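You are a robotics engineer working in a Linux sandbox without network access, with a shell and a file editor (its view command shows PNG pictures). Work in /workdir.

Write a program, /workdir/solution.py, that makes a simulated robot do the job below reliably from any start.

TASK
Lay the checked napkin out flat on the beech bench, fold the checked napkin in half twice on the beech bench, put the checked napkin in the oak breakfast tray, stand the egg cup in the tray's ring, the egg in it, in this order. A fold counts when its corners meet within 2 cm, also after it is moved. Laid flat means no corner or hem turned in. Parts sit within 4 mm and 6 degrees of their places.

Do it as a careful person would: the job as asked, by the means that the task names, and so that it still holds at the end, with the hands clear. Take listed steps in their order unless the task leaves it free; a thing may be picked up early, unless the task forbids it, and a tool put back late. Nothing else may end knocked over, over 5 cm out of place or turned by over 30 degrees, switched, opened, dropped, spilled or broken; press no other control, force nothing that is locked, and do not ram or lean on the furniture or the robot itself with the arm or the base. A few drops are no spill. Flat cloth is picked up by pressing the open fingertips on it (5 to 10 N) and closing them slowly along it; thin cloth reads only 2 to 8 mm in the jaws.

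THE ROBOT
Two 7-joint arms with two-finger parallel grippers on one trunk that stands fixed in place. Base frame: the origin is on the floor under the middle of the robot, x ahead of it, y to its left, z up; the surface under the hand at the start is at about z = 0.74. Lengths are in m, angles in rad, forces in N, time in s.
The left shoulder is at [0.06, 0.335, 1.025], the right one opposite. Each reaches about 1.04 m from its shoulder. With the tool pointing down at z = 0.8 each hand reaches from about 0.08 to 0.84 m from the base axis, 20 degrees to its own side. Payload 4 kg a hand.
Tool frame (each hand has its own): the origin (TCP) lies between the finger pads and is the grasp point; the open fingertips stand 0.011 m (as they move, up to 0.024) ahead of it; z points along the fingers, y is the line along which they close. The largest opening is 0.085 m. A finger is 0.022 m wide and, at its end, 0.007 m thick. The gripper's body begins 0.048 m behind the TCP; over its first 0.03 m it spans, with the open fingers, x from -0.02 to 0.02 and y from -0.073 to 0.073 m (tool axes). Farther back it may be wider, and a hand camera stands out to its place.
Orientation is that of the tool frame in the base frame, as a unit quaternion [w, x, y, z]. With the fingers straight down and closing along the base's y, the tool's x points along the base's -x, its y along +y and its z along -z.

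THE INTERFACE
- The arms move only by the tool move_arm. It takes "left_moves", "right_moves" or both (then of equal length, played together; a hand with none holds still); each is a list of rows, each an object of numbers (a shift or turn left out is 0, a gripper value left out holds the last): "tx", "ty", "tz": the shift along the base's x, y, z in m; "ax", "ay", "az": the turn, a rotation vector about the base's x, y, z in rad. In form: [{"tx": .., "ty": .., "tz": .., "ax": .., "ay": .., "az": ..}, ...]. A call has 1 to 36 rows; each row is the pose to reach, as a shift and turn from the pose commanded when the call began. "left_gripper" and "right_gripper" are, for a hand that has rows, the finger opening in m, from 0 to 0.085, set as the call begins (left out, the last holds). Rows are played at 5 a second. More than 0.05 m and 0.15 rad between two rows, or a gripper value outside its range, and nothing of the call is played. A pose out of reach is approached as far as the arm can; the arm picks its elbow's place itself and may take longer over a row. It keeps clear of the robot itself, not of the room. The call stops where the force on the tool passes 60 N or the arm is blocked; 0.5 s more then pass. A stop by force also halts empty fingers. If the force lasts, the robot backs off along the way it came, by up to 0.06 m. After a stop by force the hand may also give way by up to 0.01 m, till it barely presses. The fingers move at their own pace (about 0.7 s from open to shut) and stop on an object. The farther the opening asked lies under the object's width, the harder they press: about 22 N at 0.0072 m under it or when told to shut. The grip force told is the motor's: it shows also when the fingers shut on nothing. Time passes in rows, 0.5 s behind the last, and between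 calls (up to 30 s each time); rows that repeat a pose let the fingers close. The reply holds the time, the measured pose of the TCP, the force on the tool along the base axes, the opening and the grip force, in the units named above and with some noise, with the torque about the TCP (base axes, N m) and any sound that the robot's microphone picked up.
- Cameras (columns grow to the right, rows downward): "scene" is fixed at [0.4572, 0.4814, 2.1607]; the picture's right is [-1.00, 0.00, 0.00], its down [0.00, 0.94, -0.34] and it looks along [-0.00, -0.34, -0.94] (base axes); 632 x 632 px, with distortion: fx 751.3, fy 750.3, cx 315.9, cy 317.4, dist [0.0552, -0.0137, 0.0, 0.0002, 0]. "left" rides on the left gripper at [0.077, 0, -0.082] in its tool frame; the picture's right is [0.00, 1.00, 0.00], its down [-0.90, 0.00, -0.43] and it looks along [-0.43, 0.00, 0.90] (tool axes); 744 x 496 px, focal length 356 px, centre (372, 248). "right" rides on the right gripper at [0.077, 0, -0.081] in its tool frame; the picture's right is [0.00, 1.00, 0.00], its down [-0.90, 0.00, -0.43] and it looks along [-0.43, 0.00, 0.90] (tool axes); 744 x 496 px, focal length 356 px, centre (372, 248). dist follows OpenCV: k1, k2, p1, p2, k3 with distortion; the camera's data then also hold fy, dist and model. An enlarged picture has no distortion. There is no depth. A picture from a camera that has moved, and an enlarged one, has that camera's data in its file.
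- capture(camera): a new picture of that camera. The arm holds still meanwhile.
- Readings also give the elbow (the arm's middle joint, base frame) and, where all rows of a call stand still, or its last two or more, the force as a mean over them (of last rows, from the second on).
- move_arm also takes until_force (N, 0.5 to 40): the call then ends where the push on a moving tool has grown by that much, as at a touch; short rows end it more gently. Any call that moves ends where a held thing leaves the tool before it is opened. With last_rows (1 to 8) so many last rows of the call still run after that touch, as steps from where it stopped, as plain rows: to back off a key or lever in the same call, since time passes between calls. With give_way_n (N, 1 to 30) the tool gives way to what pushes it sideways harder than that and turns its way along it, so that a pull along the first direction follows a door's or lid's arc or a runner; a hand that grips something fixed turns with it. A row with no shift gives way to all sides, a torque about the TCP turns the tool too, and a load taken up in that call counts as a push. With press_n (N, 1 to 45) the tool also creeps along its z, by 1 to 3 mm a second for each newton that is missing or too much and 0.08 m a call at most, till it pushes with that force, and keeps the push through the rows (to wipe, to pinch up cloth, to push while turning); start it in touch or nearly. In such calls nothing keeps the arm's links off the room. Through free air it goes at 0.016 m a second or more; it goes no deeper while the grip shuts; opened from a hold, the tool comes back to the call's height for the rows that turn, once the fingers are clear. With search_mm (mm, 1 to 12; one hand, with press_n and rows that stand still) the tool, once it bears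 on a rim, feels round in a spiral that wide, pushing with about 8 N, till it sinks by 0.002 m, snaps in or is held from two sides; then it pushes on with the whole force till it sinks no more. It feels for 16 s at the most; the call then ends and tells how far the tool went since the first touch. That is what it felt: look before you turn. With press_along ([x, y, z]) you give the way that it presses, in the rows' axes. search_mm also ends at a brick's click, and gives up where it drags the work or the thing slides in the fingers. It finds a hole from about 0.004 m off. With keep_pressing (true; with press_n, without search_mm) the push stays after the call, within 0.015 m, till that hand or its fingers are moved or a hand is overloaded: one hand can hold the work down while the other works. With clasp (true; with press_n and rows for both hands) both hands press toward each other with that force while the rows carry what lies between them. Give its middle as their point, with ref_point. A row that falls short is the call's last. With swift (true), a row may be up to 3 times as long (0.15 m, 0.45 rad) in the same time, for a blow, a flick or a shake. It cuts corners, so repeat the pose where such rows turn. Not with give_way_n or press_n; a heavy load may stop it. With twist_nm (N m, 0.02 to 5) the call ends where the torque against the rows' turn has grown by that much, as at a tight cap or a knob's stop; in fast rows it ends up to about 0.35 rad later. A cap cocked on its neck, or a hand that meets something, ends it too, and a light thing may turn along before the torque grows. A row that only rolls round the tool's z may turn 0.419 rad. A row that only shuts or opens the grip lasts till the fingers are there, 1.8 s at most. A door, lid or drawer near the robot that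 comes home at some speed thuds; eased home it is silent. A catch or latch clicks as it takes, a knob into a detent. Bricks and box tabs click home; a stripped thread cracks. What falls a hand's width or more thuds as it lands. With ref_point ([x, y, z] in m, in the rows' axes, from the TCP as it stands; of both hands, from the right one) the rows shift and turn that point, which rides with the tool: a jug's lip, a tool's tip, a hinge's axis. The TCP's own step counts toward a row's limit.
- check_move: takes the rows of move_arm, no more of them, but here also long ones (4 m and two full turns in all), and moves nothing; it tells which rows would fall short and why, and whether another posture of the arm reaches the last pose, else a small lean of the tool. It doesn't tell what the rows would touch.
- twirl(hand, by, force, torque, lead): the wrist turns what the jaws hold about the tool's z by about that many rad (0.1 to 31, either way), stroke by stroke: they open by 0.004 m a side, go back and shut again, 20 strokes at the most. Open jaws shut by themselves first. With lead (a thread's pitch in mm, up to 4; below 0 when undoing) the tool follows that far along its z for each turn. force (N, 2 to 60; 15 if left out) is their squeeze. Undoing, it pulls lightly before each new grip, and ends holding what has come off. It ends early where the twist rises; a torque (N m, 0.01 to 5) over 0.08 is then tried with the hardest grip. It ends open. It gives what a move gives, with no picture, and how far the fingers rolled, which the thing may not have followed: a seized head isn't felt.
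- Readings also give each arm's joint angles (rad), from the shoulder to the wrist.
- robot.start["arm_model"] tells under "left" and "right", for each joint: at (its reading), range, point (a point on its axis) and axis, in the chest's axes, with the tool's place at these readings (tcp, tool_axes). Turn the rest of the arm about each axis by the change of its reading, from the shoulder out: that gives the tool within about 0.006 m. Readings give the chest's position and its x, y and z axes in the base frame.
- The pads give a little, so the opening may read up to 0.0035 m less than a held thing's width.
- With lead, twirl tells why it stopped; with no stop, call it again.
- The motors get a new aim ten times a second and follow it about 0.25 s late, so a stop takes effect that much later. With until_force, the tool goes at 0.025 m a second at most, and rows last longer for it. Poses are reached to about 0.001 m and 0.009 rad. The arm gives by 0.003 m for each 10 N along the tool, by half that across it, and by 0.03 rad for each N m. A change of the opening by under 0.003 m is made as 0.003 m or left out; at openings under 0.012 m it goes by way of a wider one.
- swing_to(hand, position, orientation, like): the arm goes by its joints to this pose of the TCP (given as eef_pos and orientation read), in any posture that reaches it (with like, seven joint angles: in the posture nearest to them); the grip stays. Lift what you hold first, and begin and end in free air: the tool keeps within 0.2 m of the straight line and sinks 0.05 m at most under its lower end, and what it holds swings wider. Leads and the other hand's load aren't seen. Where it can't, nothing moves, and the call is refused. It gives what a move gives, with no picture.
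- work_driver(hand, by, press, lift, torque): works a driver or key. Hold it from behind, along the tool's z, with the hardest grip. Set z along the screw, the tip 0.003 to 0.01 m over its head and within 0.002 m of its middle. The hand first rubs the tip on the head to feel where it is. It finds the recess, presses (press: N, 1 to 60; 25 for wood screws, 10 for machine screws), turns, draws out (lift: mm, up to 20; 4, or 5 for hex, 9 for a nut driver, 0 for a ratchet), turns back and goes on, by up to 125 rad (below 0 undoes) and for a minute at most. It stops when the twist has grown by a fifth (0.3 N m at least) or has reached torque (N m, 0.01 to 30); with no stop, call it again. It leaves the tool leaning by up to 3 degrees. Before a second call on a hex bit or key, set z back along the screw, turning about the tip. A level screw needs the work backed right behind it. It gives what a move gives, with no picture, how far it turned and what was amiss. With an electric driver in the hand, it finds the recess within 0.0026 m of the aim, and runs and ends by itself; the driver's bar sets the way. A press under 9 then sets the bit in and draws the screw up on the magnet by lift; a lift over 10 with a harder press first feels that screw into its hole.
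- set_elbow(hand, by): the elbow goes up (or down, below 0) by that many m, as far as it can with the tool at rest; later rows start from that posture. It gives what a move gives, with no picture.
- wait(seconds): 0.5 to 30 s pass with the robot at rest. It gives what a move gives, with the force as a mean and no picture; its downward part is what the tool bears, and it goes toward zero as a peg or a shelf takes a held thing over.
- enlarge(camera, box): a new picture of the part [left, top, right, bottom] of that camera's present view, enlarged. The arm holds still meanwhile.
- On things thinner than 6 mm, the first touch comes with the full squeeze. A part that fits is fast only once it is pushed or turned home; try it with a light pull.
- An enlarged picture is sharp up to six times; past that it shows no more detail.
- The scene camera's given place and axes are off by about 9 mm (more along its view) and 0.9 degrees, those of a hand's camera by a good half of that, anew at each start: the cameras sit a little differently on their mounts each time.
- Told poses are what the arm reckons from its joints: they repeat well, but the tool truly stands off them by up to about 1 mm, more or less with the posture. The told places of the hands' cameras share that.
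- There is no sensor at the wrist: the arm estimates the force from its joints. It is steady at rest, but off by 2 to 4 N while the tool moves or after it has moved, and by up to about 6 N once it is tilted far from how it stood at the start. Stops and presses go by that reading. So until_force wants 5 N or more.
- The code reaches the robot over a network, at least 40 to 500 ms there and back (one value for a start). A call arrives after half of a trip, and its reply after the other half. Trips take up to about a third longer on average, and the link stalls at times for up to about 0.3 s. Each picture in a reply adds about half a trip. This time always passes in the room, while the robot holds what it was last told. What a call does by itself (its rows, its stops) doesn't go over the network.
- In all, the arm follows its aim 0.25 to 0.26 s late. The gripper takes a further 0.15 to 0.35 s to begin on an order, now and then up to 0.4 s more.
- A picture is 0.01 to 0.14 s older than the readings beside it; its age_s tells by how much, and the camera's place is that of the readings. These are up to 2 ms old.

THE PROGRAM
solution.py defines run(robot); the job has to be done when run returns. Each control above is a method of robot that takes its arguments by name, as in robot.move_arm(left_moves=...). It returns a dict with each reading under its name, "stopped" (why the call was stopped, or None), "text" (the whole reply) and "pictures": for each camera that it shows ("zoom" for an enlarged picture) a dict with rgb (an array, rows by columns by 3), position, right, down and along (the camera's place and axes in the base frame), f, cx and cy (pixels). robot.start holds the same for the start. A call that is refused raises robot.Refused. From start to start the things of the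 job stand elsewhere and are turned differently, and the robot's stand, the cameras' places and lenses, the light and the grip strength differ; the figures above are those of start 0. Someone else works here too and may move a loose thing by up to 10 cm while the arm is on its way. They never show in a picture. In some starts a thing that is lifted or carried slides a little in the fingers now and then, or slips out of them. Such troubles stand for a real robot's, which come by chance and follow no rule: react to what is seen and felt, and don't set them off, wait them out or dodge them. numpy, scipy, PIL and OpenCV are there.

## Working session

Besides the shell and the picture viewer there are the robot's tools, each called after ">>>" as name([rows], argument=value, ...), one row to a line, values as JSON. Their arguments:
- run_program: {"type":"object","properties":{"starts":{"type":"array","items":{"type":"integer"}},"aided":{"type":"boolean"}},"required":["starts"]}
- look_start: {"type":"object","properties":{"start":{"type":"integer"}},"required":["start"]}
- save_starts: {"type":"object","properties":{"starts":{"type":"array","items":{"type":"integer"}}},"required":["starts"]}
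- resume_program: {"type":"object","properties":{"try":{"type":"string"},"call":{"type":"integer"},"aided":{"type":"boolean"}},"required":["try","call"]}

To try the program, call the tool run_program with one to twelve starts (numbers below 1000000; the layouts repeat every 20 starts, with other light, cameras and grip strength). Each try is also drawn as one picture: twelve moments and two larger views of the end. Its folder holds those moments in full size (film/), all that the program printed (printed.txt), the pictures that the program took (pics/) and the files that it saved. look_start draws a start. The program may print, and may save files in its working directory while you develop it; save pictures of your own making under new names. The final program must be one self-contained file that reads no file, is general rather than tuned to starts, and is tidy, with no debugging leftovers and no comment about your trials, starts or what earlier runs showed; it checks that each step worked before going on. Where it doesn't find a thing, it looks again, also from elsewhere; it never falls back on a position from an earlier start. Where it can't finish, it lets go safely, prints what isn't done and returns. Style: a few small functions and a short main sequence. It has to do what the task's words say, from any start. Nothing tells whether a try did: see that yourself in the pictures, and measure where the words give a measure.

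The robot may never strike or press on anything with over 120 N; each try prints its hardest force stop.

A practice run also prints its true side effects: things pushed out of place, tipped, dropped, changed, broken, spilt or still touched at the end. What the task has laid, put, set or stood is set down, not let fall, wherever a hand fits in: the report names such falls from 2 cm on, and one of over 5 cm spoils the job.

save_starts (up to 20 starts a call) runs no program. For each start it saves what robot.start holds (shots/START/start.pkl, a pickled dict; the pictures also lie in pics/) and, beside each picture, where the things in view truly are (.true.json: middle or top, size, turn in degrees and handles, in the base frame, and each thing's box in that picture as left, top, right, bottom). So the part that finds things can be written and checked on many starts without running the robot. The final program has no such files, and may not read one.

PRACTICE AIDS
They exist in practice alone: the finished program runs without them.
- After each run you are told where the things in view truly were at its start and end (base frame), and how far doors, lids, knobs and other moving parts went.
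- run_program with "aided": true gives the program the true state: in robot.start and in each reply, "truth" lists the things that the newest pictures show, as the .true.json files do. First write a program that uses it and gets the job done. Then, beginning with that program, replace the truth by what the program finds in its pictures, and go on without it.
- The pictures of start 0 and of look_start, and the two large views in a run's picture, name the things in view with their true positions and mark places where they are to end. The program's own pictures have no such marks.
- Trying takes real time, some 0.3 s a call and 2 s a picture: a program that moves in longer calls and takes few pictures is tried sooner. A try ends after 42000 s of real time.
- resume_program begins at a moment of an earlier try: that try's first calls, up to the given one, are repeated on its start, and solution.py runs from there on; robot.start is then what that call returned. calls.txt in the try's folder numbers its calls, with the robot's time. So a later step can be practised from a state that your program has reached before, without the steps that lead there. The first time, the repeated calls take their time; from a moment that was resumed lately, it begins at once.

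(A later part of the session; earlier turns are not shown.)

```bash
cd /workdir; cat dev/p3_napkin.py
```

```text
# ---------------------------------------------------------------- the bench

def locate(arms, name, size, step, guess, hand):
    """Find the tray or the board, looking from other places where the first picture doesn't show it well."""
    seen = Frame(np.array(guess), 0.0, 0.0)
    for shift in ((0, 0), None, (0, 0.2), (0, -0.2), (0.2, 0), (0, 0.45), (0, -0.45)):
        xy = seen.xy if shift is None else np.add(guess, shift)
        seen = find_rectangle(arms.look_at(xy, 0.44, hand), size, xy, 0.42, step)
        if seen.match > 0.6:
            return seen
    raise Trouble(f'the {name} is not in sight')


class Site:
    """The tray, the board, and the free place between them where the napkin is spread."""

    def __init__(self, arms):
        self.tray = locate(arms, 'tray', TRAY, 0.07, (0.45, 0.36), 'left')
        self.board = locate(arms, 'egg board', BOARD, -0.05, (0.42, -0.26), 'right')
        tray, board = rectangle(TRAY, self.tray), rectangle(BOARD, self.board)
        self.y = (tray[:, 1].min() - RIM + board[:, 1].max()) / 2
        self.near = max(0.32, tray[:, 0].min() - 0.01)
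        self.middle = np.array([self.near + NAPKIN / 2, self.y])
        self.past_board = board[:, 0].max()

    def room(self, xy):
        """The least distance from a point to the tray and the board."""
        return -max(depth_in(TRAY + 2 * RIM, self.tray, xy), depth_in(BOARD, self.board, xy))

    def napkin_place(self):
        return self.tray.xy + 0.038 * unit(self.tray.turn)


# ---------------------------------------------------------------- handling cloth

# Ways of laying down what two hands hold: distance still to go, height, and lean of the fingers along the way.
TRIANGLE = [(0.34, 0.356, 0), (0.32, 0.296, 0), (0.05, 0.036, 0), (0, 0.012, 0)]
CURTAIN = np.array([(0.43, 0.39, -0.75), (0.425, 0.36, -0.75), (0.35, 0.315, -0.6), (0.09, 0.065, -0.1), (0.02, 0.02, 0)])
HALVES = np.array([(0.27, 0.215, 0), (0.27, 0.176, 0), (0.18, 0.141, -0.1), (0.085, 0.086, -0.2), (0.005, 0.016, -0.4), (0, 0.006, -0.4)])
SHORT = np.array([(0.205, 0.225, 0), (0.205, 0.176, 0), (0.155, 0.143, -0.1), (0.075, 0.078, -0.2), (0.005, 0.016, -0.4), (0, 0.006, -0.4)])


def survey(arms, site, guess, height=0.46):
    """The whole napkin, in one picture if it can be had."""
    cloth = None
    for xy in (guess, None, site.middle, site.middle + (0.15, -0.35), site.tray.xy):
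        if xy is None and cloth is None:
            continue
        pic = arms.look_at(cloth.centre if xy is None else xy, height)
        wide = see_napkin(pic, site.middle, 0.7, 0.003)
        cloth = wide and see_napkin(pic, wide.centre, 0.36)
        if cloth and (cloth.whole or xy is None):
            return cloth
        height = 0.48
    if cloth is None:
        raise Trouble('the napkin is not in sight')
    return cloth


def spot(hand, xy, heading, period=2 * np.pi):
    """A pose just over the cloth, with both fingertips equally high."""
    heading = easy(hand, xy, heading, period)
    return leaned(hand, pose(xy, 0.004, heading), unit(heading))


def can_pinch(site, hand, p):
    tips = p[:2] + np.outer([-0.027, 0.027], left_of(unit(p[3])))
    return reaches(hand, p) and norm(p[4:]) < 0.5 and min(map(site.room, tips)) > 0.018


def close_look(arms, spots):
    """Bring the open hands over their spots; gives the napkin as each of them sees it from there."""
    arms.travel({h: raised(spots[h], 0.11) if h in spots else arms.aim[h] for h in HANDS})
    views = {h: see_napkin(arms.look(h), p[:2], 0.13) for h, p in spots.items()}
    if not all(views.values()):
        raise Trouble('the napkin is not where it was')
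    return views


def shut(arms, hands, opening, toward=None):
    """Shut the jaws slowly while they press on the cloth.

    With `toward` (a direction for each hand), the finger on that side stays where it is and the other comes to it.
    """
    arms.still(hands, 4, press_n=9)
    for share in (2 / 3, 1 / 3, 0):
        arms.play({h: [moved(arms.aim[h], s * opening * toward[h]) for s in (1 / 12, 1 / 6)] if toward else [arms.aim[h]] for h in hands},
                  share * opening, press_n=9)


def pinch(arms, spots, opening, toward=None):
    """Gather the cloth between the fingertips and lift it a little."""
    arms.travel({h: raised(p, 0.03) for h, p in spots.items()}, opening)
    arms.go(spots)
    shut(arms, spots, opening, toward)
    arms.lift(spots, 0.03, 0.0, 0.015)
    if not all(map(arms.holds, spots)):
        raise Trouble('a pinch took no cloth')


def unpinch(arms, opening, outward):
    """Open the jaws while they press, which draws the gathered cloth flat again, each hand going its way outward."""
    arms.still(HANDS, 4, press_n=6)
    for share in (1 / 2, 1):
        arms.play({h: [moved(arms.aim[h], s * opening * outward[h]) for s in (0, 1 / 8, 1 / 4)] for h in HANDS}, share * opening, press_n=6)
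    arms.lift(HANDS, 0.05)


def drape(arms, end, way, path, span=None):
    """Lift what both hands hold, turn it across `way`, and lay it down so that the held edge comes to `end`."""
    start = dict(arms.aim)
    line, middle = start['left'][:2] - start['right'][:2], (start['left'][:2] + start['right'][:2]) / 2
    turn = wrap(bearing(left_of(way)) - bearing(line), 0, np.pi)
    top, (_, peak, tilt) = end - path[0][0] * way, path[0]
    rising = [(0, 0.3), (0, 0.9), (0.1, 1)] if span is None else [(0.1, 0.37), (0.4, 0.66), (0.7, 0.85)]
    steps = [(middle + s * (top - middle), up * peak, s * tilt, s) for s, up in rising]
    steps += [(end - ahead * way, height, lean, 1) for ahead, height, lean in path]

    def poses(hand):
        splay = start[hand][4:] @ along(line) if norm(line) < 0.22 else 0
        for xy, height, lean, share in steps:
            across = unit(bearing(line) + share * turn)
            half = (norm(line) + share * ((span or norm(line)) - norm(line))) / 2
            yield pose(xy + SIDE[hand] * half * across, height, start[hand][3] + share * turn, lean * way + splay * across)
    arms.go({h: list(poses(h))[:4] for h in HANDS}, step=0.04, rest=3)
    if not all(map(arms.holds, HANDS)):
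        raise Trouble('the napkin slipped')
    arms.go({h: list(poses(h))[4:] for h in HANDS}, step=0.03)


def release(arms, hands):
    arms.still(hands, 1, 0.04)
    arms.lift(hands, 0.05)


def set_down(arms, site):
    """Bring whatever the hands still hold of the napkin down to the free place, and let go."""
    holding = [h for h in HANDS if arms.holds(h)]
    idle = [h for h in HANDS if h not in holding]
    if idle:
        arms.lift(idle, 0.05, OPEN)
        arms.travel({h: parked(h) for h in idle})
    if holding and max(arms.aim[h][2] for h in holding) < BENCH + 0.045:
        arms.go({h: pose(arms.aim[h], 0.012, arms.aim[h][3], arms.aim[h][4:]) for h in holding})
    elif holding:
        shift = site.middle - np.mean([arms.aim[h][:2] for h in holding], 0)
        arms.go({h: [raised(arms.aim[h], 0.06), pose(arms.aim[h][:2] + shift, arms.aim[h][2] - BENCH + 0.06, arms.aim[h][3]),
                     pose(arms.aim[h][:2] + shift + (0.1, 0), 0.03, arms.aim[h][3])] for h in holding})
    if holding:
        release(arms, holding)


# ---------------------------------------------------------------- spreading the napkin

def corner_spot(tip):
    inward = along(tip.back + tip.ahead)
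    return spot('right', tip.xy + 0.037 * inward, bearing(inward), np.pi), bearing(-inward)


def open_out(arms, site, cloth):
    """Hang the napkin by a corner, draw it out on the bench, take it near its tail too, and lay it out as a triangle."""
    tips = [t for t in cloth.tips if can_pinch(site, 'right', corner_spot(t)[0])]
    if not tips:
        return fetch(arms, site, cloth)
    p, outward = corner_spot(max(tips, key=lambda t: cloth.promise(t) - 6 * norm(t.xy - (site.near, site.y))))
    arms.travel({'left': parked('left'), 'right': raised(p, 0.11)})
    pinch(arms, {'right': p}, 0.045)
    heading = min((-np.pi / 2, np.pi / 2), key=lambda a: abs(wrap(a + np.pi / 2 - p[3] + outward)))
    x, y = site.past_board + 0.145, min(site.y + 0.115, 0.1)
    arms.go({'right': [raised(p, 0.16), pose((x, y), 0.5, heading, (0.4, 0.45))]}, rest=2)
    arms.go({'right': [pose((x, y - 0.06), 0.43, heading, (0.3, 0.35)), pose((x + 0.02, y - 0.5), 0.06, heading)]}, step=0.04)
    pinch(arms, {'left': tail_spot(arms, (x - 0.03, y - 0.08))}, 0.05)
    span = norm(arms.aim['left'][:2] - arms.aim['right'][:2]) - 0.005
    drape(arms, np.array([site.near + 0.355, site.y - 0.115]), unit(0), TRIANGLE, span)
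    release(arms, HANDS)


def tail_spot(arms, near):
    """A spot on the far edge of the drawn-out napkin, a hand's width from its tail."""
    arms.travel({'left': above(near, 0.32)})
    view = see_napkin(arms.look('left'), near, 0.25)
    if view is None or not arms.holds('right'):
        raise Trouble('the napkin slipped')
    i = np.argmax(norm(view.edge - arms.aim['right'][:2])) - 105
    edge = view.piece(i - 20, i + 21)
    way = along(edge[-1] - edge[0])
    return spot('left', edge.mean(0) + 0.003 * left_of(way), bearing(way), np.pi)


def fetch(arms, site, cloth):
    """Draw the napkin by its body to the free place, where its corners can be had."""
    inside = cloth.top.xy(np.argwhere(shrink(cloth.mask, 15))[::200])
    options = [(h, spot(h, xy, 0, np.pi)) for h in HANDS for xy in inside]
    options = [(h, p) for h, p in options if can_pinch(site, h, p) or reaches(h, p) and depth_in(TRAY, site.tray, p[:2]) > 0.06]
    if not options:
        raise Trouble('the napkin is out of reach')
    hand, p = max(options, key=lambda o: site.room(o[1][:2]) - 2 * norm(o[1][:2] - cloth.centre) - norm(o[1][4:]))
    arms.travel({h: raised(p, 0.11) if h == hand else parked(h) for h in HANDS})
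    arms.go({hand: raised(p, 0.04)}, 0.06)
    arms.go({hand: p}, until_force=8)
    pinch(arms, {hand: arms.aim[hand]}, 0.06)
    arms.lift([hand], 0.25, step=0.045)
    set_down(arms, site)


Hold = namedtuple('Hold', 'spots way shift full merit')


V = dict(pinch='across', end='press', side=0.01, tilt=0.02, over=0.0)
NIP = 0.032                     # opening of the jaws for the pinch at a corner


def hem_holds(site, cloth):
    """The ways in which both hands can take a hem near its ends."""
    for hem in cloth.hems():
        length = norm(hem.ends[1] - hem.ends[0])
        a, b, turn = {'across': (0.013, 0.028, 0), 'diag': (0.0215, 0.0215, np.pi / 4), 'along': (0.028, 0.013, np.pi / 2)}[V['pinch']]
        places = [(xy + a * sense * way + b * left_of(way), bearing(sense * way) - sense * turn + np.pi * (length < 0.27), left_of(way))
                  for xy, way, sense in zip(hem.ends, hem.ways, (hem.sense, -hem.sense))]
        for side in (1, -1):
            (left, _, inward), (right, _, _) = places[::side]
            line = left - right
            spots = {h: spot(h, xy, heading, 2 * np.pi if turn < 1 else np.pi) for h, (xy, heading, _) in zip(HANDS, places[::side])}
            if line[1] > 0.01 and all(can_pinch(site, h, p) for h, p in spots.items()):
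                full = length > 0.335
                yield Hold(spots, np.sign(inward @ left_of(line)), side * max(0, NAPKIN - length) / 2, full,
                           hem.clean + 2 * full + 10 * min(length, 0.36) + line[1])


def hang_flat(arms, site, hold):
    """Lift the napkin by a hem and lay it down like a curtain, the same face up."""
    pinch(arms, hold.spots, NIP)
    span = norm(hold.spots['left'][:2] - hold.spots['right'][:2]) - {'across': 0.003, 'diag': 0.024, 'along': 0.032}[V['pinch']]
    way = np.array([hold.way, 0])
    drape(arms, site.middle + (NAPKIN / 2 - 0.03) * way + (0, hold.shift), way, CURTAIN * [1, 1, hold.way < 0], span)
    jaws = {h: left_of(unit(arms.aim[h][3])) for h in HANDS}
    outward = {h: jaws[h] * np.sign(jaws[h] @ (way + (0, SIDE[h]))) for h in HANDS}
    ends = {h: pose(arms.aim[h][:2] + 0.02 * way, 0.003, arms.aim[h][3]) for h in HANDS}
    if V['end'] == 'press':
        arms.go({h: [raised(moved(p, 0.012 * way), 0.012), moved(p, 0.012 * (way - outward[h]))] for h, p in ends.items()}, step=0.015)
        unpinch(arms, NIP + 0.008, outward)
    else:
        arms.go({h: p + np.r_[0, 0, 0.007, 0, 0.6 * outward[h]] for h, p in ends.items()})
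        arms.still(HANDS, 1, 0.014)
        arms.go({h: raised(moved(arms.aim[h], -0.03 * outward[h]), 0.035) for h in HANDS}, step=0.015)


def smoothing_strokes(site, cloth):
    """For a napkin that lies nearly flat: strokes that bring its two worst corners to where they belong.

    Each first goes inward, which rolls out a hem that is turned under, and then outward, which draws the cloth flat.
    """
    tips = cloth.four_tips()
    if not tips or cloth.area < 0.85 * NAPKIN ** 2:
        return None
    a, b, c, d = max((tips, tips[2:] + tips[:2]), key=lambda t: t[2].match + t[3].match + 20 * norm(t[2].xy - t[3].xy))
    if min(c.match, d.match) < 0.55 or norm(c.xy - d.xy) < 0.965 * NAPKIN:
        return None
    way = along(d.xy - c.xy)
    strokes = {}
    for hand, (tip, mate, sideways) in zip(HANDS, sorted([(a, d, -way), (b, c, way)], key=lambda t: -t[0].xy[1])):
        inward = np.array([sideways, -left_of(way)])
        corner = mate.xy + NAPKIN * left_of(way)
        lack = inward @ (tip.xy - corner)
        start = tip.xy + (0.008, 0.008) @ inward
        turn = start + np.clip(2.4 * (lack - 0.003), 0, 0.055) @ inward
        end = corner + (0.005, 0.005) @ inward
        strokes[hand] = [spot(hand, xy, bearing(way), np.pi) for xy in (start, turn, end)]
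        if norm(lack) > 0.075 or min(site.room(start), site.room(end)) < 0.014:
            return None
    return strokes


def smooth(arms, strokes):
    arms.travel({h: raised(s[0], 0.03) for h, s in strokes.items()}, 0.0)
    arms.go({h: s[0] for h, s in strokes.items()})
    arms.still(strokes, 3, press_n=4)
    arms.go({h: [moved(arms.aim[h], p - s[0]) for p in (s[1], s[1], s[2])] for h, s in strokes.items()}, step=0.012, press_n=4)
    arms.lift(strokes, 0.05)


def lies_flat(cloth):
    tips = cloth.four_tips()
    if not tips or min(t.match for t in tips) < 0.55:
        return False
    xy = np.array([t.xy for t in tips])
    return (abs(norm(xy - np.roll(xy, 1, 0)) / NAPKIN - 1).max() < 0.03 and abs(norm(xy[0] - xy[2]) - norm(xy[1] - xy[3])) < 0.014
            and min(cloth.hem_match(a, b) for a, b in zip(tips, tips[1:] + tips[:1])) > 0.3)


def spread(arms, site, cloth, steps):
    """One more step toward a flat napkin; `steps` names those before it, and this one is added."""
    strokes = smoothing_strokes(site, cloth)
    hold = max(hem_holds(site, cloth), key=lambda h: h.merit, default=None)
    hung = [step for step in steps if step != 'smooth']
    if strokes and steps[-2:] != ['smooth'] * 2:
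        steps.append('smooth')
        smooth(arms, strokes)
    elif hold and (hold.full or hung[-2:] != ['part hem'] * 2) and (len(hung) < 5 or 'corner' in hung[-5:]):
        steps.append('hem' if hold.full else 'part hem')
        hang_flat(arms, site, hold)
    else:
        steps.append('corner')
        open_out(arms, site, cloth)


# ---------------------------------------------------------------- folding the napkin

GATHER = 0.039                  # opening of the jaws for the pinch that starts a fold
INSET = 0.016                   # from an edge to the middle of a finger that pinches it


def edge_near(view, xy, inward):
    """The point of the outline that lies from xy along `inward`."""
    edge = view.edge[norm(view.edge - xy) < 0.032]
    if not len(edge):
        raise Trouble('an edge is not where it was')
    return xy + np.median((edge - xy) @ inward) * inward


def middle_spots(arms, site, cloth, edges):
    """Spots at two opposite edges, on the line between the stripes that halves them; the jaws shut along the edges."""
    spots, reds, ways = {}, {}, {h: along(b.xy - a.xy) for h, (a, b) in edges.items()}
    near = norm(edges['left'][0].xy - edges['right'][1].xy) < 0.25
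    for hand, (a, b) in edges.items():
        way, middle = ways[hand], (a.xy + b.xy) / 2
        spots[hand] = spot(hand, middle + INSET * left_of(way), bearing(-left_of(way)), np.pi * (1 + near))
        reds[hand] = cloth.stripe_phase(middle, way) * way
        if not can_pinch(site, hand, spots[hand]):
            raise Trouble('the napkin lies out of reach')
    to_red = CHECK / 4 * np.sign((reds['left'] + reds['right']) @ way) * way
    spots = {h: moved(p, reds[h] - to_red) + np.r_[0, 0, 0, 0, 0.06 * near * left_of(ways[h])] for h, p in spots.items()}
    for hand, view in close_look(arms, spots).items():
        way, inward = ways[hand], left_of(ways[hand])
        xy = edge_near(view, spots[hand][:2], inward)
        spots[hand][:2] = xy + view.stripe_phase(xy + to_red, way) * way + INSET * inward
    return spots


def fold_once(arms, site, cloth):
    """Lift the flat napkin by the middles of its near and far hems and lay it down doubled, the fold to the left."""
    near_left, near_right, far_right, far_left = cloth.four_tips()
    near, far = HANDS if site.y > 0 else HANDS[::-1]
    pinch(arms, middle_spots(arms, site, cloth, {near: (near_left, near_right), far: (far_right, far_left)}), GATHER)
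    drape(arms, np.array([site.middle[0], min(site.y + 0.12, 0.17)]), unit(np.pi / 2), HALVES)
    release(arms, HANDS)


PIN = 0.04                      # from an edge to the finger that pins the cloth while the other sweeps that edge in
SWEEP = 0.047                   # opening of the jaws for that
FLIP = [(0.01, -0.002), (0.021, -0.001), (0.028, 0.007), (0.039, 0.013), (0.054, 0.013)]     # ahead and up


def nip(arms, corners, inward):
    """Take every layer at an edge, by its two corners: the inner fingers pin the layers, the outer ones sweep their edges in."""
    spots = {h: at_corner(corners, h, (PIN - SWEEP / 2) * inward, 0.004, V['tilt'] * inward) for h in HANDS}
    arms.travel({h: raised(p, 0.03) for h, p in spots.items()}, SWEEP)
    arms.go(spots)
    arms.still(spots, 4, press_n=12)
    for share, shift in ((1, 0.05), (0.8, 0.1), (0.6, 0.1), (0.4, 0.1), (0.2, 0.1), (0, 0.05)):
        arms.play({h: [moved(arms.aim[h], shift * SWEEP * inward)] for h in HANDS}, share * SWEEP, press_n=12)


def at_corner(corners, hand, shift, height, lean=0):
    """A pose by a hand's corner of an edge, with the jaws across that edge and the camera on the outer side."""
    out = along(2 * corners[hand] - corners['left'] - corners['right'])
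    heading = easy(hand, corners[hand], bearing(out))
    return pose(corners[hand] + shift - V['side'] * out, height, heading, lean - 0.03 * out)


def see_corners(arms, guesses, reach):
    """The corner near each guess, as that hand sees it from where it is."""
    found = {}
    for hand, xy in guesses.items():
        view = see_napkin(arms.look(hand), xy, 0.12)
        found[hand] = view and view.tip_near(xy, reach)
    if not all(found.values()):
        raise Trouble('a corner is not where it was')
    return {h: tip.xy for h, tip in found.items()}


def close_corners(arms, left, right):
    """Bring the open hands over two corners, and see exactly where these are."""
    corners = {'left': left, 'right': right}
    arms.travel({h: at_corner(corners, h, 0.1 * (left + right - 2 * corners[h]), 0.11) for h in HANDS})
    return see_corners(arms, corners, 0.025)


def iron(arms, edge, outward, inset=0.0):
    """Stroke the cloth out to an edge near its corners: the inner fingers pin it, the outer ones open away from them."""
    spots = {h: at_corner(edge, h, -0.058 * outward + inset * along(edge['left'] + edge['right'] - 2 * edge[h]), 0.006, 0.01 * outward) for h in HANDS}
    arms.go({h: [raised(arms.aim[h], 0.03), raised(p, 0.03)] for h, p in spots.items()})
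    arms.go({h: raised(p, 0.028) for h, p in spots.items()}, 0.0, rest=1)
    arms.go(spots)
    arms.still(HANDS, 3, press_n=6)
    for opening in np.linspace(0.0125, 0.0625, 5):
        arms.play({h: [moved(arms.aim[h], 0.00625 * outward)] for h in HANDS}, opening, press_n=6)


def fold_again(arms, site, cloth):
    """Take the near corners of the doubled napkin, draw it level with its place in the tray, and lay them on the far ones."""
    near_left, near_right, far_right, far_left = (t.xy for t in cloth.four_tips())
    way = along(far_left + far_right - near_left - near_right)
    near = close_corners(arms, near_left, near_right)
    K0 = K(); nip(arms, near, way); zoom(['right']); tell('shut', arms, K0)
    fold = (site.napkin_place() - near['left']) @ way - NAPKIN / 4
    rise = [(PIN + 0.005, 0.03), (fold - 0.075, 0.14), (fold, 0.137), (fold + 0.062, 0.105)]
    arms.go({h: [at_corner(near, h, ahead * way, up) for ahead, up in rise] for h in HANDS}, 0.0, step=0.025, rest=2)
    if not all(map(arms.holds, HANDS)):
        raise Trouble('a pinch took no cloth')
    far = {h: xy + (fold + NAPKIN / 2) * way for h, xy in near.items()}
    for reach, ahead, up in ((0.05, -0.068, 0.045), (0.02, -PIN, 0.007)):
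        far = see_corners(arms, far, reach)
        print('far', (far['right'] * 1000).round(), (K()[:, :2] * 1000).round().tolist(), site.napkin_place() + (NAPKIN / 4, 0))
        way = along(left_of(far['right'] - far['left']))
        arms.go({h: at_corner(far, h, ahead * way, up) for h in HANDS}, step=0.02, rest=1)
    zoom(['right']); rel('down', arms)
    arms.still(HANDS, 2, 0.04)
    arms.go({h: [at_corner(far, h, (ahead - PIN) * way, 0.007 + up) for ahead, up in FLIP] for h in HANDS}, step=0.01)
    zoom(['right']); rel('flipped', arms)
    for inset in (0.02, 0):
        iron(arms, far, way, inset); zoom(['right']); rel('ironed', arms)
    arms.lift(HANDS, 0.05, 0.066)


def carry(arms, site, cloth):
    """Take the folded napkin by the edge that faces the tray, and draw it over the rim to its place."""
    near_left, _, _, far_left = cloth.box()
    edge = close_corners(arms, far_left, near_left)
    way, across = along(left_of(edge['left'] - edge['right'])), unit(site.tray.turn)
    K0 = K(); nip(arms, edge, -way); zoom(); tell('nipped', arms, K0)
    arms.go({h: [at_corner(edge, h, ahead * way, up) for ahead, up in ((-PIN, 0.02), (-0.02, 0.045))] for h in HANDS}, 0.0, step=0.015)
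    if not all(map(arms.holds, HANDS)):
        raise Trouble('a pinch took no cloth')
    way, half = left_of(across), norm(edge['left'] - edge['right']) / 2
    goal = {h: site.napkin_place() + NAPKIN / 4 * way + SIDE[h] * half * across for h in HANDS}
    for ahead, up in ((-0.2, 0.045), (-0.12, 0.04), (-0.07, 0.032), (-PIN, 0.02)):
        arms.go({h: at_corner(goal, h, ahead * way, up) for h in HANDS}, step=0.02); arms.look('left'); rel('carry', arms)
    zoom()
    arms.still(HANDS, 2, 0.03)
    arms.lift(HANDS, 0.06)


def lies_folded(cloth, size, slack):
    """Whether the napkin fills a rectangle of this size, with at most `slack` sticking out."""
    box = cloth.box()
    sides = norm(box[[3, 1]] - box[0])
    excess = sides - size
    return cloth.whole and excess.max() < slack and excess.min() > -0.03 and cloth.area > 0.9 * sides.prod()
```

```bash
cd /workdir; cat dev/p4_egg.py; cat dev/log.py
```

```text
# ---------------------------------------------------------------- the egg cup and the egg

CLEAR = 0.072                   # height over the bench at which a carried thing's foot clears the egg
SEEN = 0.8                      # match from which a circle is believed
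IN_CUP = TRAY_FLOOR + 0.02      # height of the egg's foot in the cup


def floor_at(site, xy):
    return BOARD[2] if depth_in(BOARD, site.board, xy) > -0.003 else TRAY_FLOOR if depth_in(TRAY, site.tray, xy) > 0 else BENCH


def search(arms, site, thing, guess):
    """Roughly where a round thing stands; where it is not near the guess, the rest of the bench is looked over."""
    for xy in (guess, site.board.xy, site.middle, site.tray.xy, site.board.xy + (0.2, 0), site.board.xy + (0, -0.15)):
        seen = find_circle(arms.look_at(xy, 0.24), thing, xy, 0.2, floor_at(site, xy))
        if seen.match > SEEN:
            return seen.xy
    raise Trouble(f'the {thing.name} is not in sight')


def standing_back(p):
    """The pose from which the camera looks nearly straight down on what is under p."""
    return moved(p, -(0.055 + 0.04 * norm(p[4:])) * unit(p[3]))


def stance(hand, xy, lean):
    """A pose over xy with this lean, from which the hand can look and go down; None if it has none."""
    for heading in bearing(xy - shoulder(hand)[:2]) + SIDE[hand] * np.array([0, -0.5, 0.5, -1, 1, -1.5]):
        p = pose(xy, CLEAR + 0.028, heading, lean * unit(heading))
        if all(reaches(hand, q, 0.012) for q in (p, raised(p, -CLEAR), standing_back(p))):
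            return p


def carrier(start, goal):
    """The hand that can carry a thing upright from start to goal with the least lean, and that lean."""
    for lean in np.arange(0, 0.8, 0.03):
        for hand in HANDS:
            if all(stance(hand, xy, lean) is not None for xy in (start, goal)):
                return hand, lean
    raise Trouble('no hand reaches both places')


def sight(arms, hand, p, thing, floor):
    """Where a round thing near p stands, as seen from straight above."""
    for _ in range(3):
        arms.travel({hand: standing_back(p)}, None)
        seen = find_circle(arms.look(hand), thing, p[:2], 0.11, floor)
        if seen.match < SEEN:
            break
        if norm(seen.xy - p[:2]) < 0.015:
            return seen.xy
        p = np.r_[seen.xy, p[2:]]
    raise Trouble(f'the {thing.name} is not where it was')


def grasp(arms, site, hand, p, thing):
    """Take the thing near p and lift it; gives the height of the fingertips over its foot."""
    arms.travel({h: standing_back(p) if h == hand else parked(h) for h in HANDS})
    xy = sight(arms, hand, p, thing, floor_at(site, p[:2]))
    floor, hold, width = floor_at(site, xy), thing.hold + 0.011 * norm(p[4:]), 2 * thing.radius
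    low = np.r_[xy, floor + hold, p[3:]]
    if not reaches(hand, low):
        raise Trouble(f'the {thing.name} was moved')
    arms.go({hand: np.r_[xy, p[2:]]}, width + 0.021, rest=2)
    arms.go({hand: low}, until_force=9)
    seen = find_circle(arms.look(hand), thing, xy, 0.03, floor)
    if norm(arms.aim[hand][:3] - low[:3]) > 0.005 or seen.match < 0.4 or norm(seen.xy - xy) > 0.007:
        raise Trouble(f'the {thing.name} is not between the fingers')
    arms.go({hand: low}, width + 0.008)
    arms.still([hand], 3, width - 0.008)
    arms.go({hand: [raised(low, 0.02), raised(low, BENCH + CLEAR - floor)]}, step=0.02)
    if not arms.holds(hand):
        raise Trouble(f'the {thing.name} is not in the hand')
    return hold


def lower(arms, hand, xy, height):
    """Lower the held thing at xy until it is borne. Gives how far over that height the fingertips then stand."""
    low = np.r_[xy, height, arms.aim[hand][3:]]
    arms.go({hand: [np.r_[xy, arms.aim[hand][2:]], raised(low, 0.028)]}, step=0.02, rest=2)
    arms.go({hand: raised(low, -0.01)}, step=0.003, until_force=5)
    return arms.aim[hand][2] - height


def let_go(arms, hand):
    width = arms.opening(hand)
    for more in (0.004, 0.018):
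        arms.still([hand], 2, min(OPEN, width + more))
    arms.lift([hand], 0.08)


def set_aside(arms, site):
    """Bring the hands up, and stand what one of them holds at the free place. Gives that place, if one did."""
    arms.go({h: raised(p, max(0, BENCH + 0.1 - p[2])) for h, p in arms.aim.items()}, step=0.025)
    xy = site.middle - (0.08, 0)
    for hand in filter(arms.holds, HANDS):
        arms.travel({hand: np.r_[xy, arms.aim[hand][2:]]}, None)
        lower(arms, hand, xy, BENCH + 0.02)
        let_go(arms, hand)
        return xy


def stand_in(arms, site, thing, holder, goal, foot, known=None):
    """Stand the thing in its holder near goal. Gives where the hand let go of it.

    `known` is such a place for the holder itself; it is truer than sight as long as the two agree.
    """
    start = site.board.xy
    for _ in range(6):
        try:
            start = search(arms, site, thing, start)
            hand, lean = carrier(start, goal)
            hold = grasp(arms, site, hand, stance(hand, start, lean), thing)
            over = stance(hand, goal, lean)
            goal = sight(arms, hand, over, holder, TRAY_FLOOR)
            if not arms.holds(hand):
                raise Trouble(f'the {thing.name} slipped')
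            xy = known if known is not None and norm(known - goal) < 0.004 else goal
            if lower(arms, hand, xy, foot + hold) > thing.early:
                raise Trouble(f'the {thing.name} is borne too high')
            placed, start = arms.aim[hand][:2], goal
            let_go(arms, hand)
            if norm(sight(arms, hand, np.r_[goal, over[2:]], thing, foot) - goal) > 0.006:
                raise Trouble(f'the {thing.name} does not sit in the {holder.name}')
            return placed
        except Trouble as trouble:
            print(f'placing the {thing.name}:', trouble)
            aside = set_aside(arms, site)
            start = start if aside is None else aside
    raise Trouble(f'the {thing.name} would not go into the {holder.name}')


# ================= DEV
import time, json, pickle, traceback
class Logged:
    def __init__(s, robot, limit=400):
        s.r = robot; s.start = robot.start; s.Refused = robot.Refused; s.n = 0; s.t0 = time.time(); s.log = open('log.txt', 'w'); s.limit = limit; s.held = False
        s.truth = {t['name'] + ('' if 'centre' in t else ' top'): t for t in robot.start.get('truth') or []}; s.t = robot.start['time_s']; s.tb = s.t
    def __getattr__(s, name):
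        def call(**k):
            if s.t - s.tb > s.limit: raise SystemError('time limit')
            r = getattr(s.r, name)(**k); s.n += 1; s.t = r.get('time_s') or s.t
            extra = [l for l in r['text'].split('\n') if not l.startswith(('left_', 'right_', 'chest', 'time_s', 'left joints', 'right joints', 'stopped in'))]
            fr = [f.name for f in traceback.extract_stack()[:-1] if f.filename.endswith('solution.py') and f.name not in ('play', 'run', 'wrapped')]
            args = {a: (len(v) if isinstance(v, list) and a.endswith('moves') else v) for a, v in k.items()}
            s.log.write(f"[{s.n}] {'>'.join(fr[-3:])} t={s.t} real={time.time()-s.t0:.0f} {args} {(r.get('stopped') or '')[:90]} " + ' | '.join(f"{h[0]} {r[h+'_eef_pos']} F{r[h+'_contact_force']} o{r[h+'_opening']} g{r[h+'_grip_force']} q7 {r[h+'_joint angles'][6]}" for h in HANDS if h+'_eef_pos' in r) + str(extra if 'left_eef_pos' in r and extra else '') + '\n')
            if 'left_eef_pos' in r and (extra or r.get('stopped') and 'seat' not in fr): print(f'  [{s.n}]', fr[-3:], (r.get('stopped') or '')[:70], extra)
            held = any(r.get(h + '_grip_force', 0) > 8 and r[h + '_opening'] > 0.03 for h in HANDS)
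            for t in r.get('truth') or []:
                key = t['name'] + ('' if 'centre' in t else ' top'); old = s.truth.get(key); s.truth[key] = t
                if t['name'] == 'checked napkin': s.log.write(f"      NAPKIN {(np.array(t['own_corners'])*1000).round().astype(int).tolist()} {t['lies_open']} {t['top_z']}\n")
                elif old and 'centre' in t and norm(np.subtract(old['centre'], t['centre'])) > 0.003 and not s.held and not held: print(f'  [{s.n}] MOVED', key, old['centre'], t['centre'], t.get('tilt'))
            s.log.flush(); s.held = held if 'left_eef_pos' in r else s.held
            return r
        return call
    def nap(s, tag=''):
        t = s.truth.get('checked napkin')
        if not t: print(f'[{s.n}] t={s.t}', tag); return
        K = np.array(t['own_corners']); D = norm(K[:, None] - K)
        sides = (norm(K - np.roll(K, 1, 0)) * 1000).round().astype(int).tolist()
        print(f'[{s.n}] t={s.t}', tag, (K * 1000).round().astype(int).tolist(), 'sides', sides, f'max {D.max()*1000:.0f}', t['lies_open'], t['top_z'])

def traced(name, after=None):
    f = globals()[name]
    def wrapped(*a, **k):
        if not after: print('  >', name)
        out = f(*a, **k)
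        if after: after(out)
        return out
    globals()[name] = wrapped

def describe(c):
    tips = c.four_tips(); s = f'seen {c.area/NAPKIN**2:.2f}'
    if tips and c.area > 0.85 * NAPKIN ** 2:
        xy = np.array([t.xy for t in tips]); s += f' m{min(t.match for t in tips):.2f} {(norm(xy-np.roll(xy,-1,0))*1000).round().astype(int).tolist()} h{min(c.hem_match(a,b) for a,b in zip(tips,tips[1:]+tips[:1])):.2f}'
    t = R.truth.get('checked napkin')
    if t and t['lies_open'] > 0.85: k = K(); s += f" | {t['lies_open']} {(norm(k - np.roll(k, 1, 0)) * 1000).round().astype(int).tolist()} {t['top_z']}"
    print(f'[{R.n}] t={R.t:.0f}', s.replace(', ', ' '), end=' ')

def begin(robot, limit=400):
    global R, START
    import os
    R = Logged(robot, limit); START = int(os.getcwd().split('start')[-1]) if 'start' in os.getcwd() else 0
    traced('survey', describe)
    for n in ('fetch',): traced(n)
    return R

def slot():
    import os
    for k in range(200):
        try: os.mkdir(f'/workdir/dev/lock/{k}'); return k
        except FileExistsError: pass

def resumed(robot, tray=None, board=None, limit=400):
    begin(robot, limit)
    r = R.wait(seconds=0.5)
    R.start = dict(r, pictures={h: R.capture(camera=h)['pictures'][h] for h in HANDS})
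    if tray is None:
        arms = Arms(R); site = Site(arms); print('site', [tuple(np.r_[f.xy, f.turn].round(3).tolist()) for f in (site.tray, site.board)]); return arms, site
    site = Site.__new__(Site); it = iter([Frame(np.array(f[:2]), f[2], 1) for f in (tray, board)])
    globals()['locate'], keep = (lambda *a: next(it)), locate
    arms = Arms(R); site.__init__(arms); globals()['locate'] = keep
    return arms, site

def K():
    if "checked napkin" not in R.truth: R.truth["checked napkin"] = dict(own_corners=np.zeros((4, 3)), lies_open=0, top_z=0)
    return np.array(R.truth['checked napkin']['own_corners'])

def rel(tag, arms=None):
    k = K(); m = k.mean(0)
    print(f'[{R.n}]', tag, (m * 1000).round().astype(int).tolist(), str(((k - m) * 1000).round().astype(int).tolist()).replace(', ', ' '), f'max {norm(k[:, None] - k).max()*1000:.0f}', R.truth['checked napkin']['lies_open'], R.truth['checked napkin']['top_z'], [arms.opening(h) for h in HANDS] if arms else '')

def zoom(hands=HANDS):
    for h in hands: R.enlarge(camera=h, box=[252, 190, 492, 380])


def tell(tag, arms, K0):
    print(f'[{R.n}]', tag, str(((K() - K0) * 1000).round().astype(int).tolist()).replace(', ', ' '), [arms.opening(h) for h in HANDS], R.truth['checked napkin']['top_z'])
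```

```bash
cd /workdir; ls runs | tail -12; for r in runs/07[1-5]*; do echo == $r; cut -c1-220 $r/printed.txt | head -40; done; cat dev/x11.py dev/x12.py
```

```text
065_start90
065_start94
066_start114
067_start114
068_start114
069_start114
070_start114
071_start89
072_start89
073_start100
074_start100
075_start100
== runs/071_start89
site [(0.455, 0.277, 0.007), (0.342, -0.404, -0.042)]
[9] t=260 seen 0.50 [9] fold 1 [503, -136, 742] [[-184 1 2] [-188 4 -1] [185 -2 -1] [188 -3 0]] max 376 0.5 0.752 
corners [[316.0, -137.0], [693.0, -137.0]] [[319.0, -135.0], [315.0, -132.0], [688.0, -137.0], [691.0, -138.0]]
[25] shut [[37 2 3] [41 3 1] [-1 1 0] [-7 -2 1]] [0.0035, 0.004] 0.767
[27] up [[103 0 90] [107 1 88] [-1 1 0] [-8 -2 2]] [0.0029, 0.0029] 0.851
[29] down [668, -135, 745] [[-17 0 6] [-16 5 1] [18 0 -4] [16 -5 -4]] max 36 0.24 0.771 [0.0029, 0.0029]
[36] fold 2 [678, -134, 748] [[14 3 6] [-29 5 9] [9 -2 -7] [7 -6 -7]] max 43 0.24 0.772 
== runs/072_start89
site [(0.455, 0.277, 0.007), (0.342, -0.404, -0.035)]
[9] t=260 seen 0.51 [9] fold 1 [503, -136, 742] [[-184 1 2] [-188 4 -1] [185 -2 -1] [188 -3 0]] max 376 0.5 0.752 
corners [[316.0, -136.0], [693.0, -137.0]] [[319.0, -135.0], [315.0, -132.0], [688.0, -137.0], [691.0, -138.0]]
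[26] shut [[35 2 2] [39 2 1] [0 0 0] [0 0 0]] [0.0077, 0.0045] 0.768
[28] up [[103 -1 90] [107 0 89] [0 0 0] [0 0 0]] [0.0072, 0.0029] 0.852
[30] down [667, -136, 747] [[-15 2 5] [-15 5 0] [13 -3 -6] [17 -4 0]] max 33 0.25 0.772 [0.0072, 0.0029]
[32] open [674, -134, 756] [[-2 3 16] [-18 7 8] [9 -5 -13] [13 -6 -9]] max 38 0.25 0.771 [0.04, 0.04]
[39] fold 2 [682, -137, 749] [[5 0 3] [-7 5 10] [0 -2 -8] [4 -3 -6]] max 21 0.26 0.759 
== runs/073_start100
site [(0.5, 0.322, 0.007), (0.404, -0.341, 0.0)]
[11] t=271 seen 0.50 [11] fold 1 [517, -72, 742] [[-191 -1 1] [-186 0 -1] [191 4 -1] [187 -4 -1]] max 382 0.51 0.753 
[24] shut [[39 12 19] [35 10 8] [-1 0 0] [-1 0 0]] [0.0024, 0.0024] 0.764
[27] up [[85 8 129] [80 6 118] [-159 -20 0] [-161 -20 0]] [0.0024, 0.0024] 0.872
far [546. -95.] [[411.0, -65.0], [411.0, -66.0], [549.0, -88.0], [543.0, -96.0]] [0.72501302 0.32228005]
[29] down [530, -85, 752] [[-23 2 16] [-23 1 3] [26 3 -11] [22 -5 -10]] max 56 0.25 0.768 [0.0024, 0.0024]
[32] flipped [552, -81, 745] [[9 0 3] [-14 9 4] [4 0 -4] [0 -8 -2]] max 25 0.26 0.76 [0.0403, 0.0403]
[35] patted [552, -81, 743] [[10 0 1] [-15 9 3] [4 0 -2] [0 -8 -1]] max 27 0.26 0.76 [0.0403, 0.0403]
[40] fold 2 [552, -81, 744] [[10 0 2] [-15 9 4] [4 0 -3] [0 -8 -1]] max 27 0.26 0.76 
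== runs/074_start100
site [(0.5, 0.325, 0.007), (0.404, -0.342, 0.0)]
[11] t=272 seen 0.50 [11] fold 1 [517, -72, 742] [[-191 -1 1] [-186 0 -1] [191 4 -1] [187 -4 -1]] max 382 0.51 0.753 
[24] shut [[39 18 13] [30 6 -1] [0 0 0] [0 0 0]] [0.0024, 0.0019] 0.767
far [645. -75.] [[503.0, -59.0], [414.0, 81.0], [648.0, -68.0], [643.0, -76.0]] [0.63149209 0.32525897]
far [646. -74.] [[577.0, -58.0], [461.0, 79.0], [648.0, -68.0], [643.0, -76.0]] [0.63149209 0.32525897]
[32] down [592, -30, 750] [[13 -28 12] [-122 110 4] [56 -38 -9] [52 -45 -9]] max 233 0.26 0.77 [0.0024, 0.0019]
[35] flipped [600, -31, 746] [[37 -31 1] [-130 111 7] [48 -37 -5] [44 -44 -4]] max 233 0.26 0.762 [0.0403, 0.0401]
[45] ironed [609, -33, 744] [[40 -33 -2] [-134 109 9] [48 -34 -3] [45 -41 -3]] max 234 0.26 0.762 [0.0629, 0.0624]
[55] ironed [623, -31, 744] [[42 -32 -2] [-137 104 8] [49 -32 -4] [46 -41 -4]] max 234 0.26 0.762 [0.0629, 0.0624]
[58] t=329 seen 0.25 [58] fold 2 [623, -31, 744] [[42 -32 -2] [-137 104 8] [49 -32 -4] [46 -41 -4]] max 234 0.26 0.762 
[72] nipped [[0 -1 0] [2 2 -11] [-1 -3 0] [0 0 0]] [0.0029, 0.0024] 0.778
[75] carry [592, 107, 752] [[43 -31 -9] [-134 106 31] [46 -35 -11] [44 -40 -10]] max 234 0.23 0.822 [0.0024, 0.0019]
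[77] carry [590, 189, 753] [[45 -27 -2] [-133 103 26] [43 -38 -12] [45 -37 -12]] max 230 0.23 0.817 [0.0024, 0.0019]
[79] carry [586, 234, 765] [[45 -30 -8] [-130 108 5] [40 -39 2] [43 -38 1]] max 226 0.23 0.809 [0.0024, 0.0019]
[81] carry [584, 257, 750] [[45 -29 -2] [-128 115 8] [40 -44 -3] [43 -42 -2]] max 232 0.24 0.797 [0.0024, 0.0019]
[87] in tray [584, 258, 750] [[45 -30 -1] [-128 118 5] [40 -45 -3] [43 -43 -2]] max 235 0.26 0.77 
== runs/075_start100
trial 0 0.01 0.02 12 0.04 top, low [[0, 0, 3], [5, 1, 1]]
   [0.027 0.001] [[0.24 -2.4 0.02] [0.06 -1.2 0.024] [0.15 -0.3 0.028] [0.07 0.4 0.024] [-0.02 0.8 0.023] [0.06 1.4 0.027]]
   shut [[40, 4, 0], [32, 7, -1]] 0.0036   up [[59, 2, 58], [45, 13, 48]] 0.0024   back [[14, 1, 1], [3, -2, 0]] 0.0605   ironed [[-47, 10, 0], [-48, -4, 0]] 0.0641
trial 1 0.01 0.02 12 0.04 top, low [[-28, 0, 1], [0, 21, 1]]
   [-0.024  0.007] [[0.38 -2.6 -0.021] [0.26 -1.5 -0.018] [0.41 -0.6 -0.018] [0.3 0.3 -0.017] [0.22 1.0 -0.013] [0.24 1.1 -0.014]]
   shut [[-7, 1, 2], [-35, 2, 0]] 0.006   up [[-35, -2, 62], [-62, 1, 55]] 0.0024   back [[4, -5, 4], [-9, -6, 0]] 0.06   ironed [[52, -1, 1], [29, -4, 0]] 0.0636
trial 2 0.024 0.02 12 0.04 top, low [[0, 0, 1], [4, 1, 1]]
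   [0.025 0.003] [[0.35 -2.1 0.023] [0.01 -1.0 0.027] [0.09 -0.1 0.028] [-0.07 0.3 0.028] [0.06 1.0 0.031] [0.04 1.0 0.03]]
   shut [[29, 2, 13], [33, 6, 0]] 0.0072   up [[56, -2, 75], [55, 5, 56]] 0.0024   back [[3, -2, 10], [18, 7, 0]] 0.06   ironed [[-34, 5, -9], [-12, 5, 0]] 0.0636
trial 3 0.024 0.02 12 0.04 top, low [[-18, 0, 1], [0, 23, 1]]
   [-0.021  0.001] [[0.53 -2.6 -0.021] [0.39 -1.1 -0.021] [0.28 -0.4 -0.02] [0.31 0.7 -0.02] [0.5 1.1 -0.01] [0.31 1.2 -0.008]]
   shut [[-14, 4, 14], [-34, 1, 2]] 0.0024   up [[-46, 1, 68], [-65, -1, 56]] 0.0024   back [[-1, 2, 9], [-19, 1, 0]] 0.0605   ironed [[20, 1, 0], [15, 4, 0]] 0.0641
trial 4 0.01 0.035 20 0.044 top, low [[0, 0, 2], [27, 10, 1]]
   [0.052 0.004] [[-0.27 -6.4 0.054] [0.61 -9.4 0.023] [1.23 -9.1 0.006] [1.16 -9.1 -0.008] [1.09 -9.3 -0.016] [0.95 -9.6 -0.018]]
   shut [[3, 1, -1], [-21, -7, 0]] 0.0401  [108] ['go'] stopped in row 3 (right hand): the force on the tool passed its limit  ['stops so far: 1, the hardest at 77 N']
Traceback (most recent call last):
  File "solution.py", line 1210, in run
    arms.go({h: raised(moved(a, 0.02 * inward), 0.06)}, 0.0, step=0.015); zoom([h]); show('up')
    ~~~~~~~^^^^^^^^^^^^^^^^^^^^^^^^^^^^^^^^^^^^^^^^^^^^^^^^^^^^^^^^^^^^^
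  File "solution.py", line 489, in go
    self.play({h: np.stack([np.interp(times, marks, k) for k in way.T], 1) for h, way in ways.items()}, grip, **mode)
    ~~~~~~~~~^^^^^^^^^^^^^^^^^^^^^^^^^^^^^^^^^^^^^^^^^^^^^^^^^^^^^^^^^^^^^^^^^^^^^^^^^^^^^^^^^^^^^^^^^^^^^^^^^^^^^^^^
  File "solution.py", line 475, in play
    raise Trouble(self.reply['stopped'])
<run_path>.Trouble: stopped in row 3 (right hand): the force on the tool passed its limit at 77 N (the readings are from after the stop); the commanded pose is now the measured one

def run(robot):
    arms, site = resumed(robot)
    cloth = survey(arms, site, site.middle + (0, 0.03), 0.36); rel('fold 1')
    fold_again(arms, site, cloth)
    cloth = survey(arms, site, np.array([site.napkin_place()[0], site.y + 0.03]), 0.24); rel('fold 2')
    carry(arms, site, cloth)
    arms.look_at(site.napkin_place(), 0.2); rel('in tray')

def run(robot):
    arms, site = resumed(robot, (0.5, 0.323, 0.007), (0.404, -0.342, 0.0))
    arms.travel({'left': parked('left')}); h = 'right'
    trials = [(0.010, 0.02, 12, 0.04), (0.010, 0.02, 12, 0.04), (0.024, 0.02, 12, 0.04), (0.024, 0.02, 12, 0.04), (0.010, 0.035, 20, 0.044), (0.010, 0.035, 20, 0.044), (0.024, 0.035, 20, 0.044), (0.024, 0.035, 20, 0.044)]
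    for n, (side, tilt, force, pin) in enumerate(trials):
        K0 = K(); pair = [0, 1] if n % 2 == 0 else [3, 2]; inward = unit(np.pi * (n % 2)); o = pin + 0.007
        c = np.array([(K0[pair, 0] * inward[0]).min() * inward[0], K0[pair, 1].min()])
        print('trial', n, side, tilt, force, pin, 'top, low', ((K0[pair] - lifted(c, BENCH)) * 1000).round().astype(int).tolist())
        p = pose(c + (0, side) + (pin - o / 2) * inward, 0.004, -np.pi / 2, tilt * inward)
        arms.travel({h: raised(p, 0.03)}, o); arms.go({h: p}); arms.still([h], 4, press_n=force)
        lean = arms.pose(h)[4:].round(3); log = []
        for share, shift in ((1, 0.05), (0.8, 0.1), (0.6, 0.1), (0.4, 0.1), (0.2, 0.1), (0, 0.05)):
            arms.play({h: [moved(arms.aim[h], shift * o * inward)]}, share * o, press_n=force)
            log.append((arms.reply[h + '_moment'][1], round((arms.pose(h)[2] - BENCH) * 1000, 1), round(arms.pose(h)[4], 3)))
            if share in (0.6, 0.2): zoom([h])
        show = lambda tag: print('  ', tag, ((K() - K0)[pair] * 1000).round().astype(int).tolist(), arms.opening(h), end='')
        print('  ', lean, str(np.array(log).tolist()).replace(', ', ' ')); show('shut'); a = pose(c + (0, side) + pin * inward, 0, p[3])
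        arms.go({h: raised(moved(a, 0.02 * inward), 0.06)}, 0.0, step=0.015); zoom([h]); show('up')
        arms.go({h: raised(moved(a, -0.002 * inward), 0.006)}, step=0.015)
        arms.go({h: raised(moved(a, -0.03 * inward), 0.006)}, 0.06, step=0.015); arms.lift([h], 0.04); show('back')
        q = pose(c + (0, 0.012) + 0.058 * inward, 0.005, p[3])
        arms.go({h: [raised(q, 0.04), raised(q, 0.03)]}, 0.0, rest=1); arms.go({h: q}); arms.still([h], 3, press_n=6)
        for opening in np.linspace(0.02, 0.06, 3): arms.play({h: [moved(arms.aim[h], -0.01 * inward)]}, opening, press_n=6)
        arms.lift([h], 0.04, 0.064); show('ironed'); print()
```

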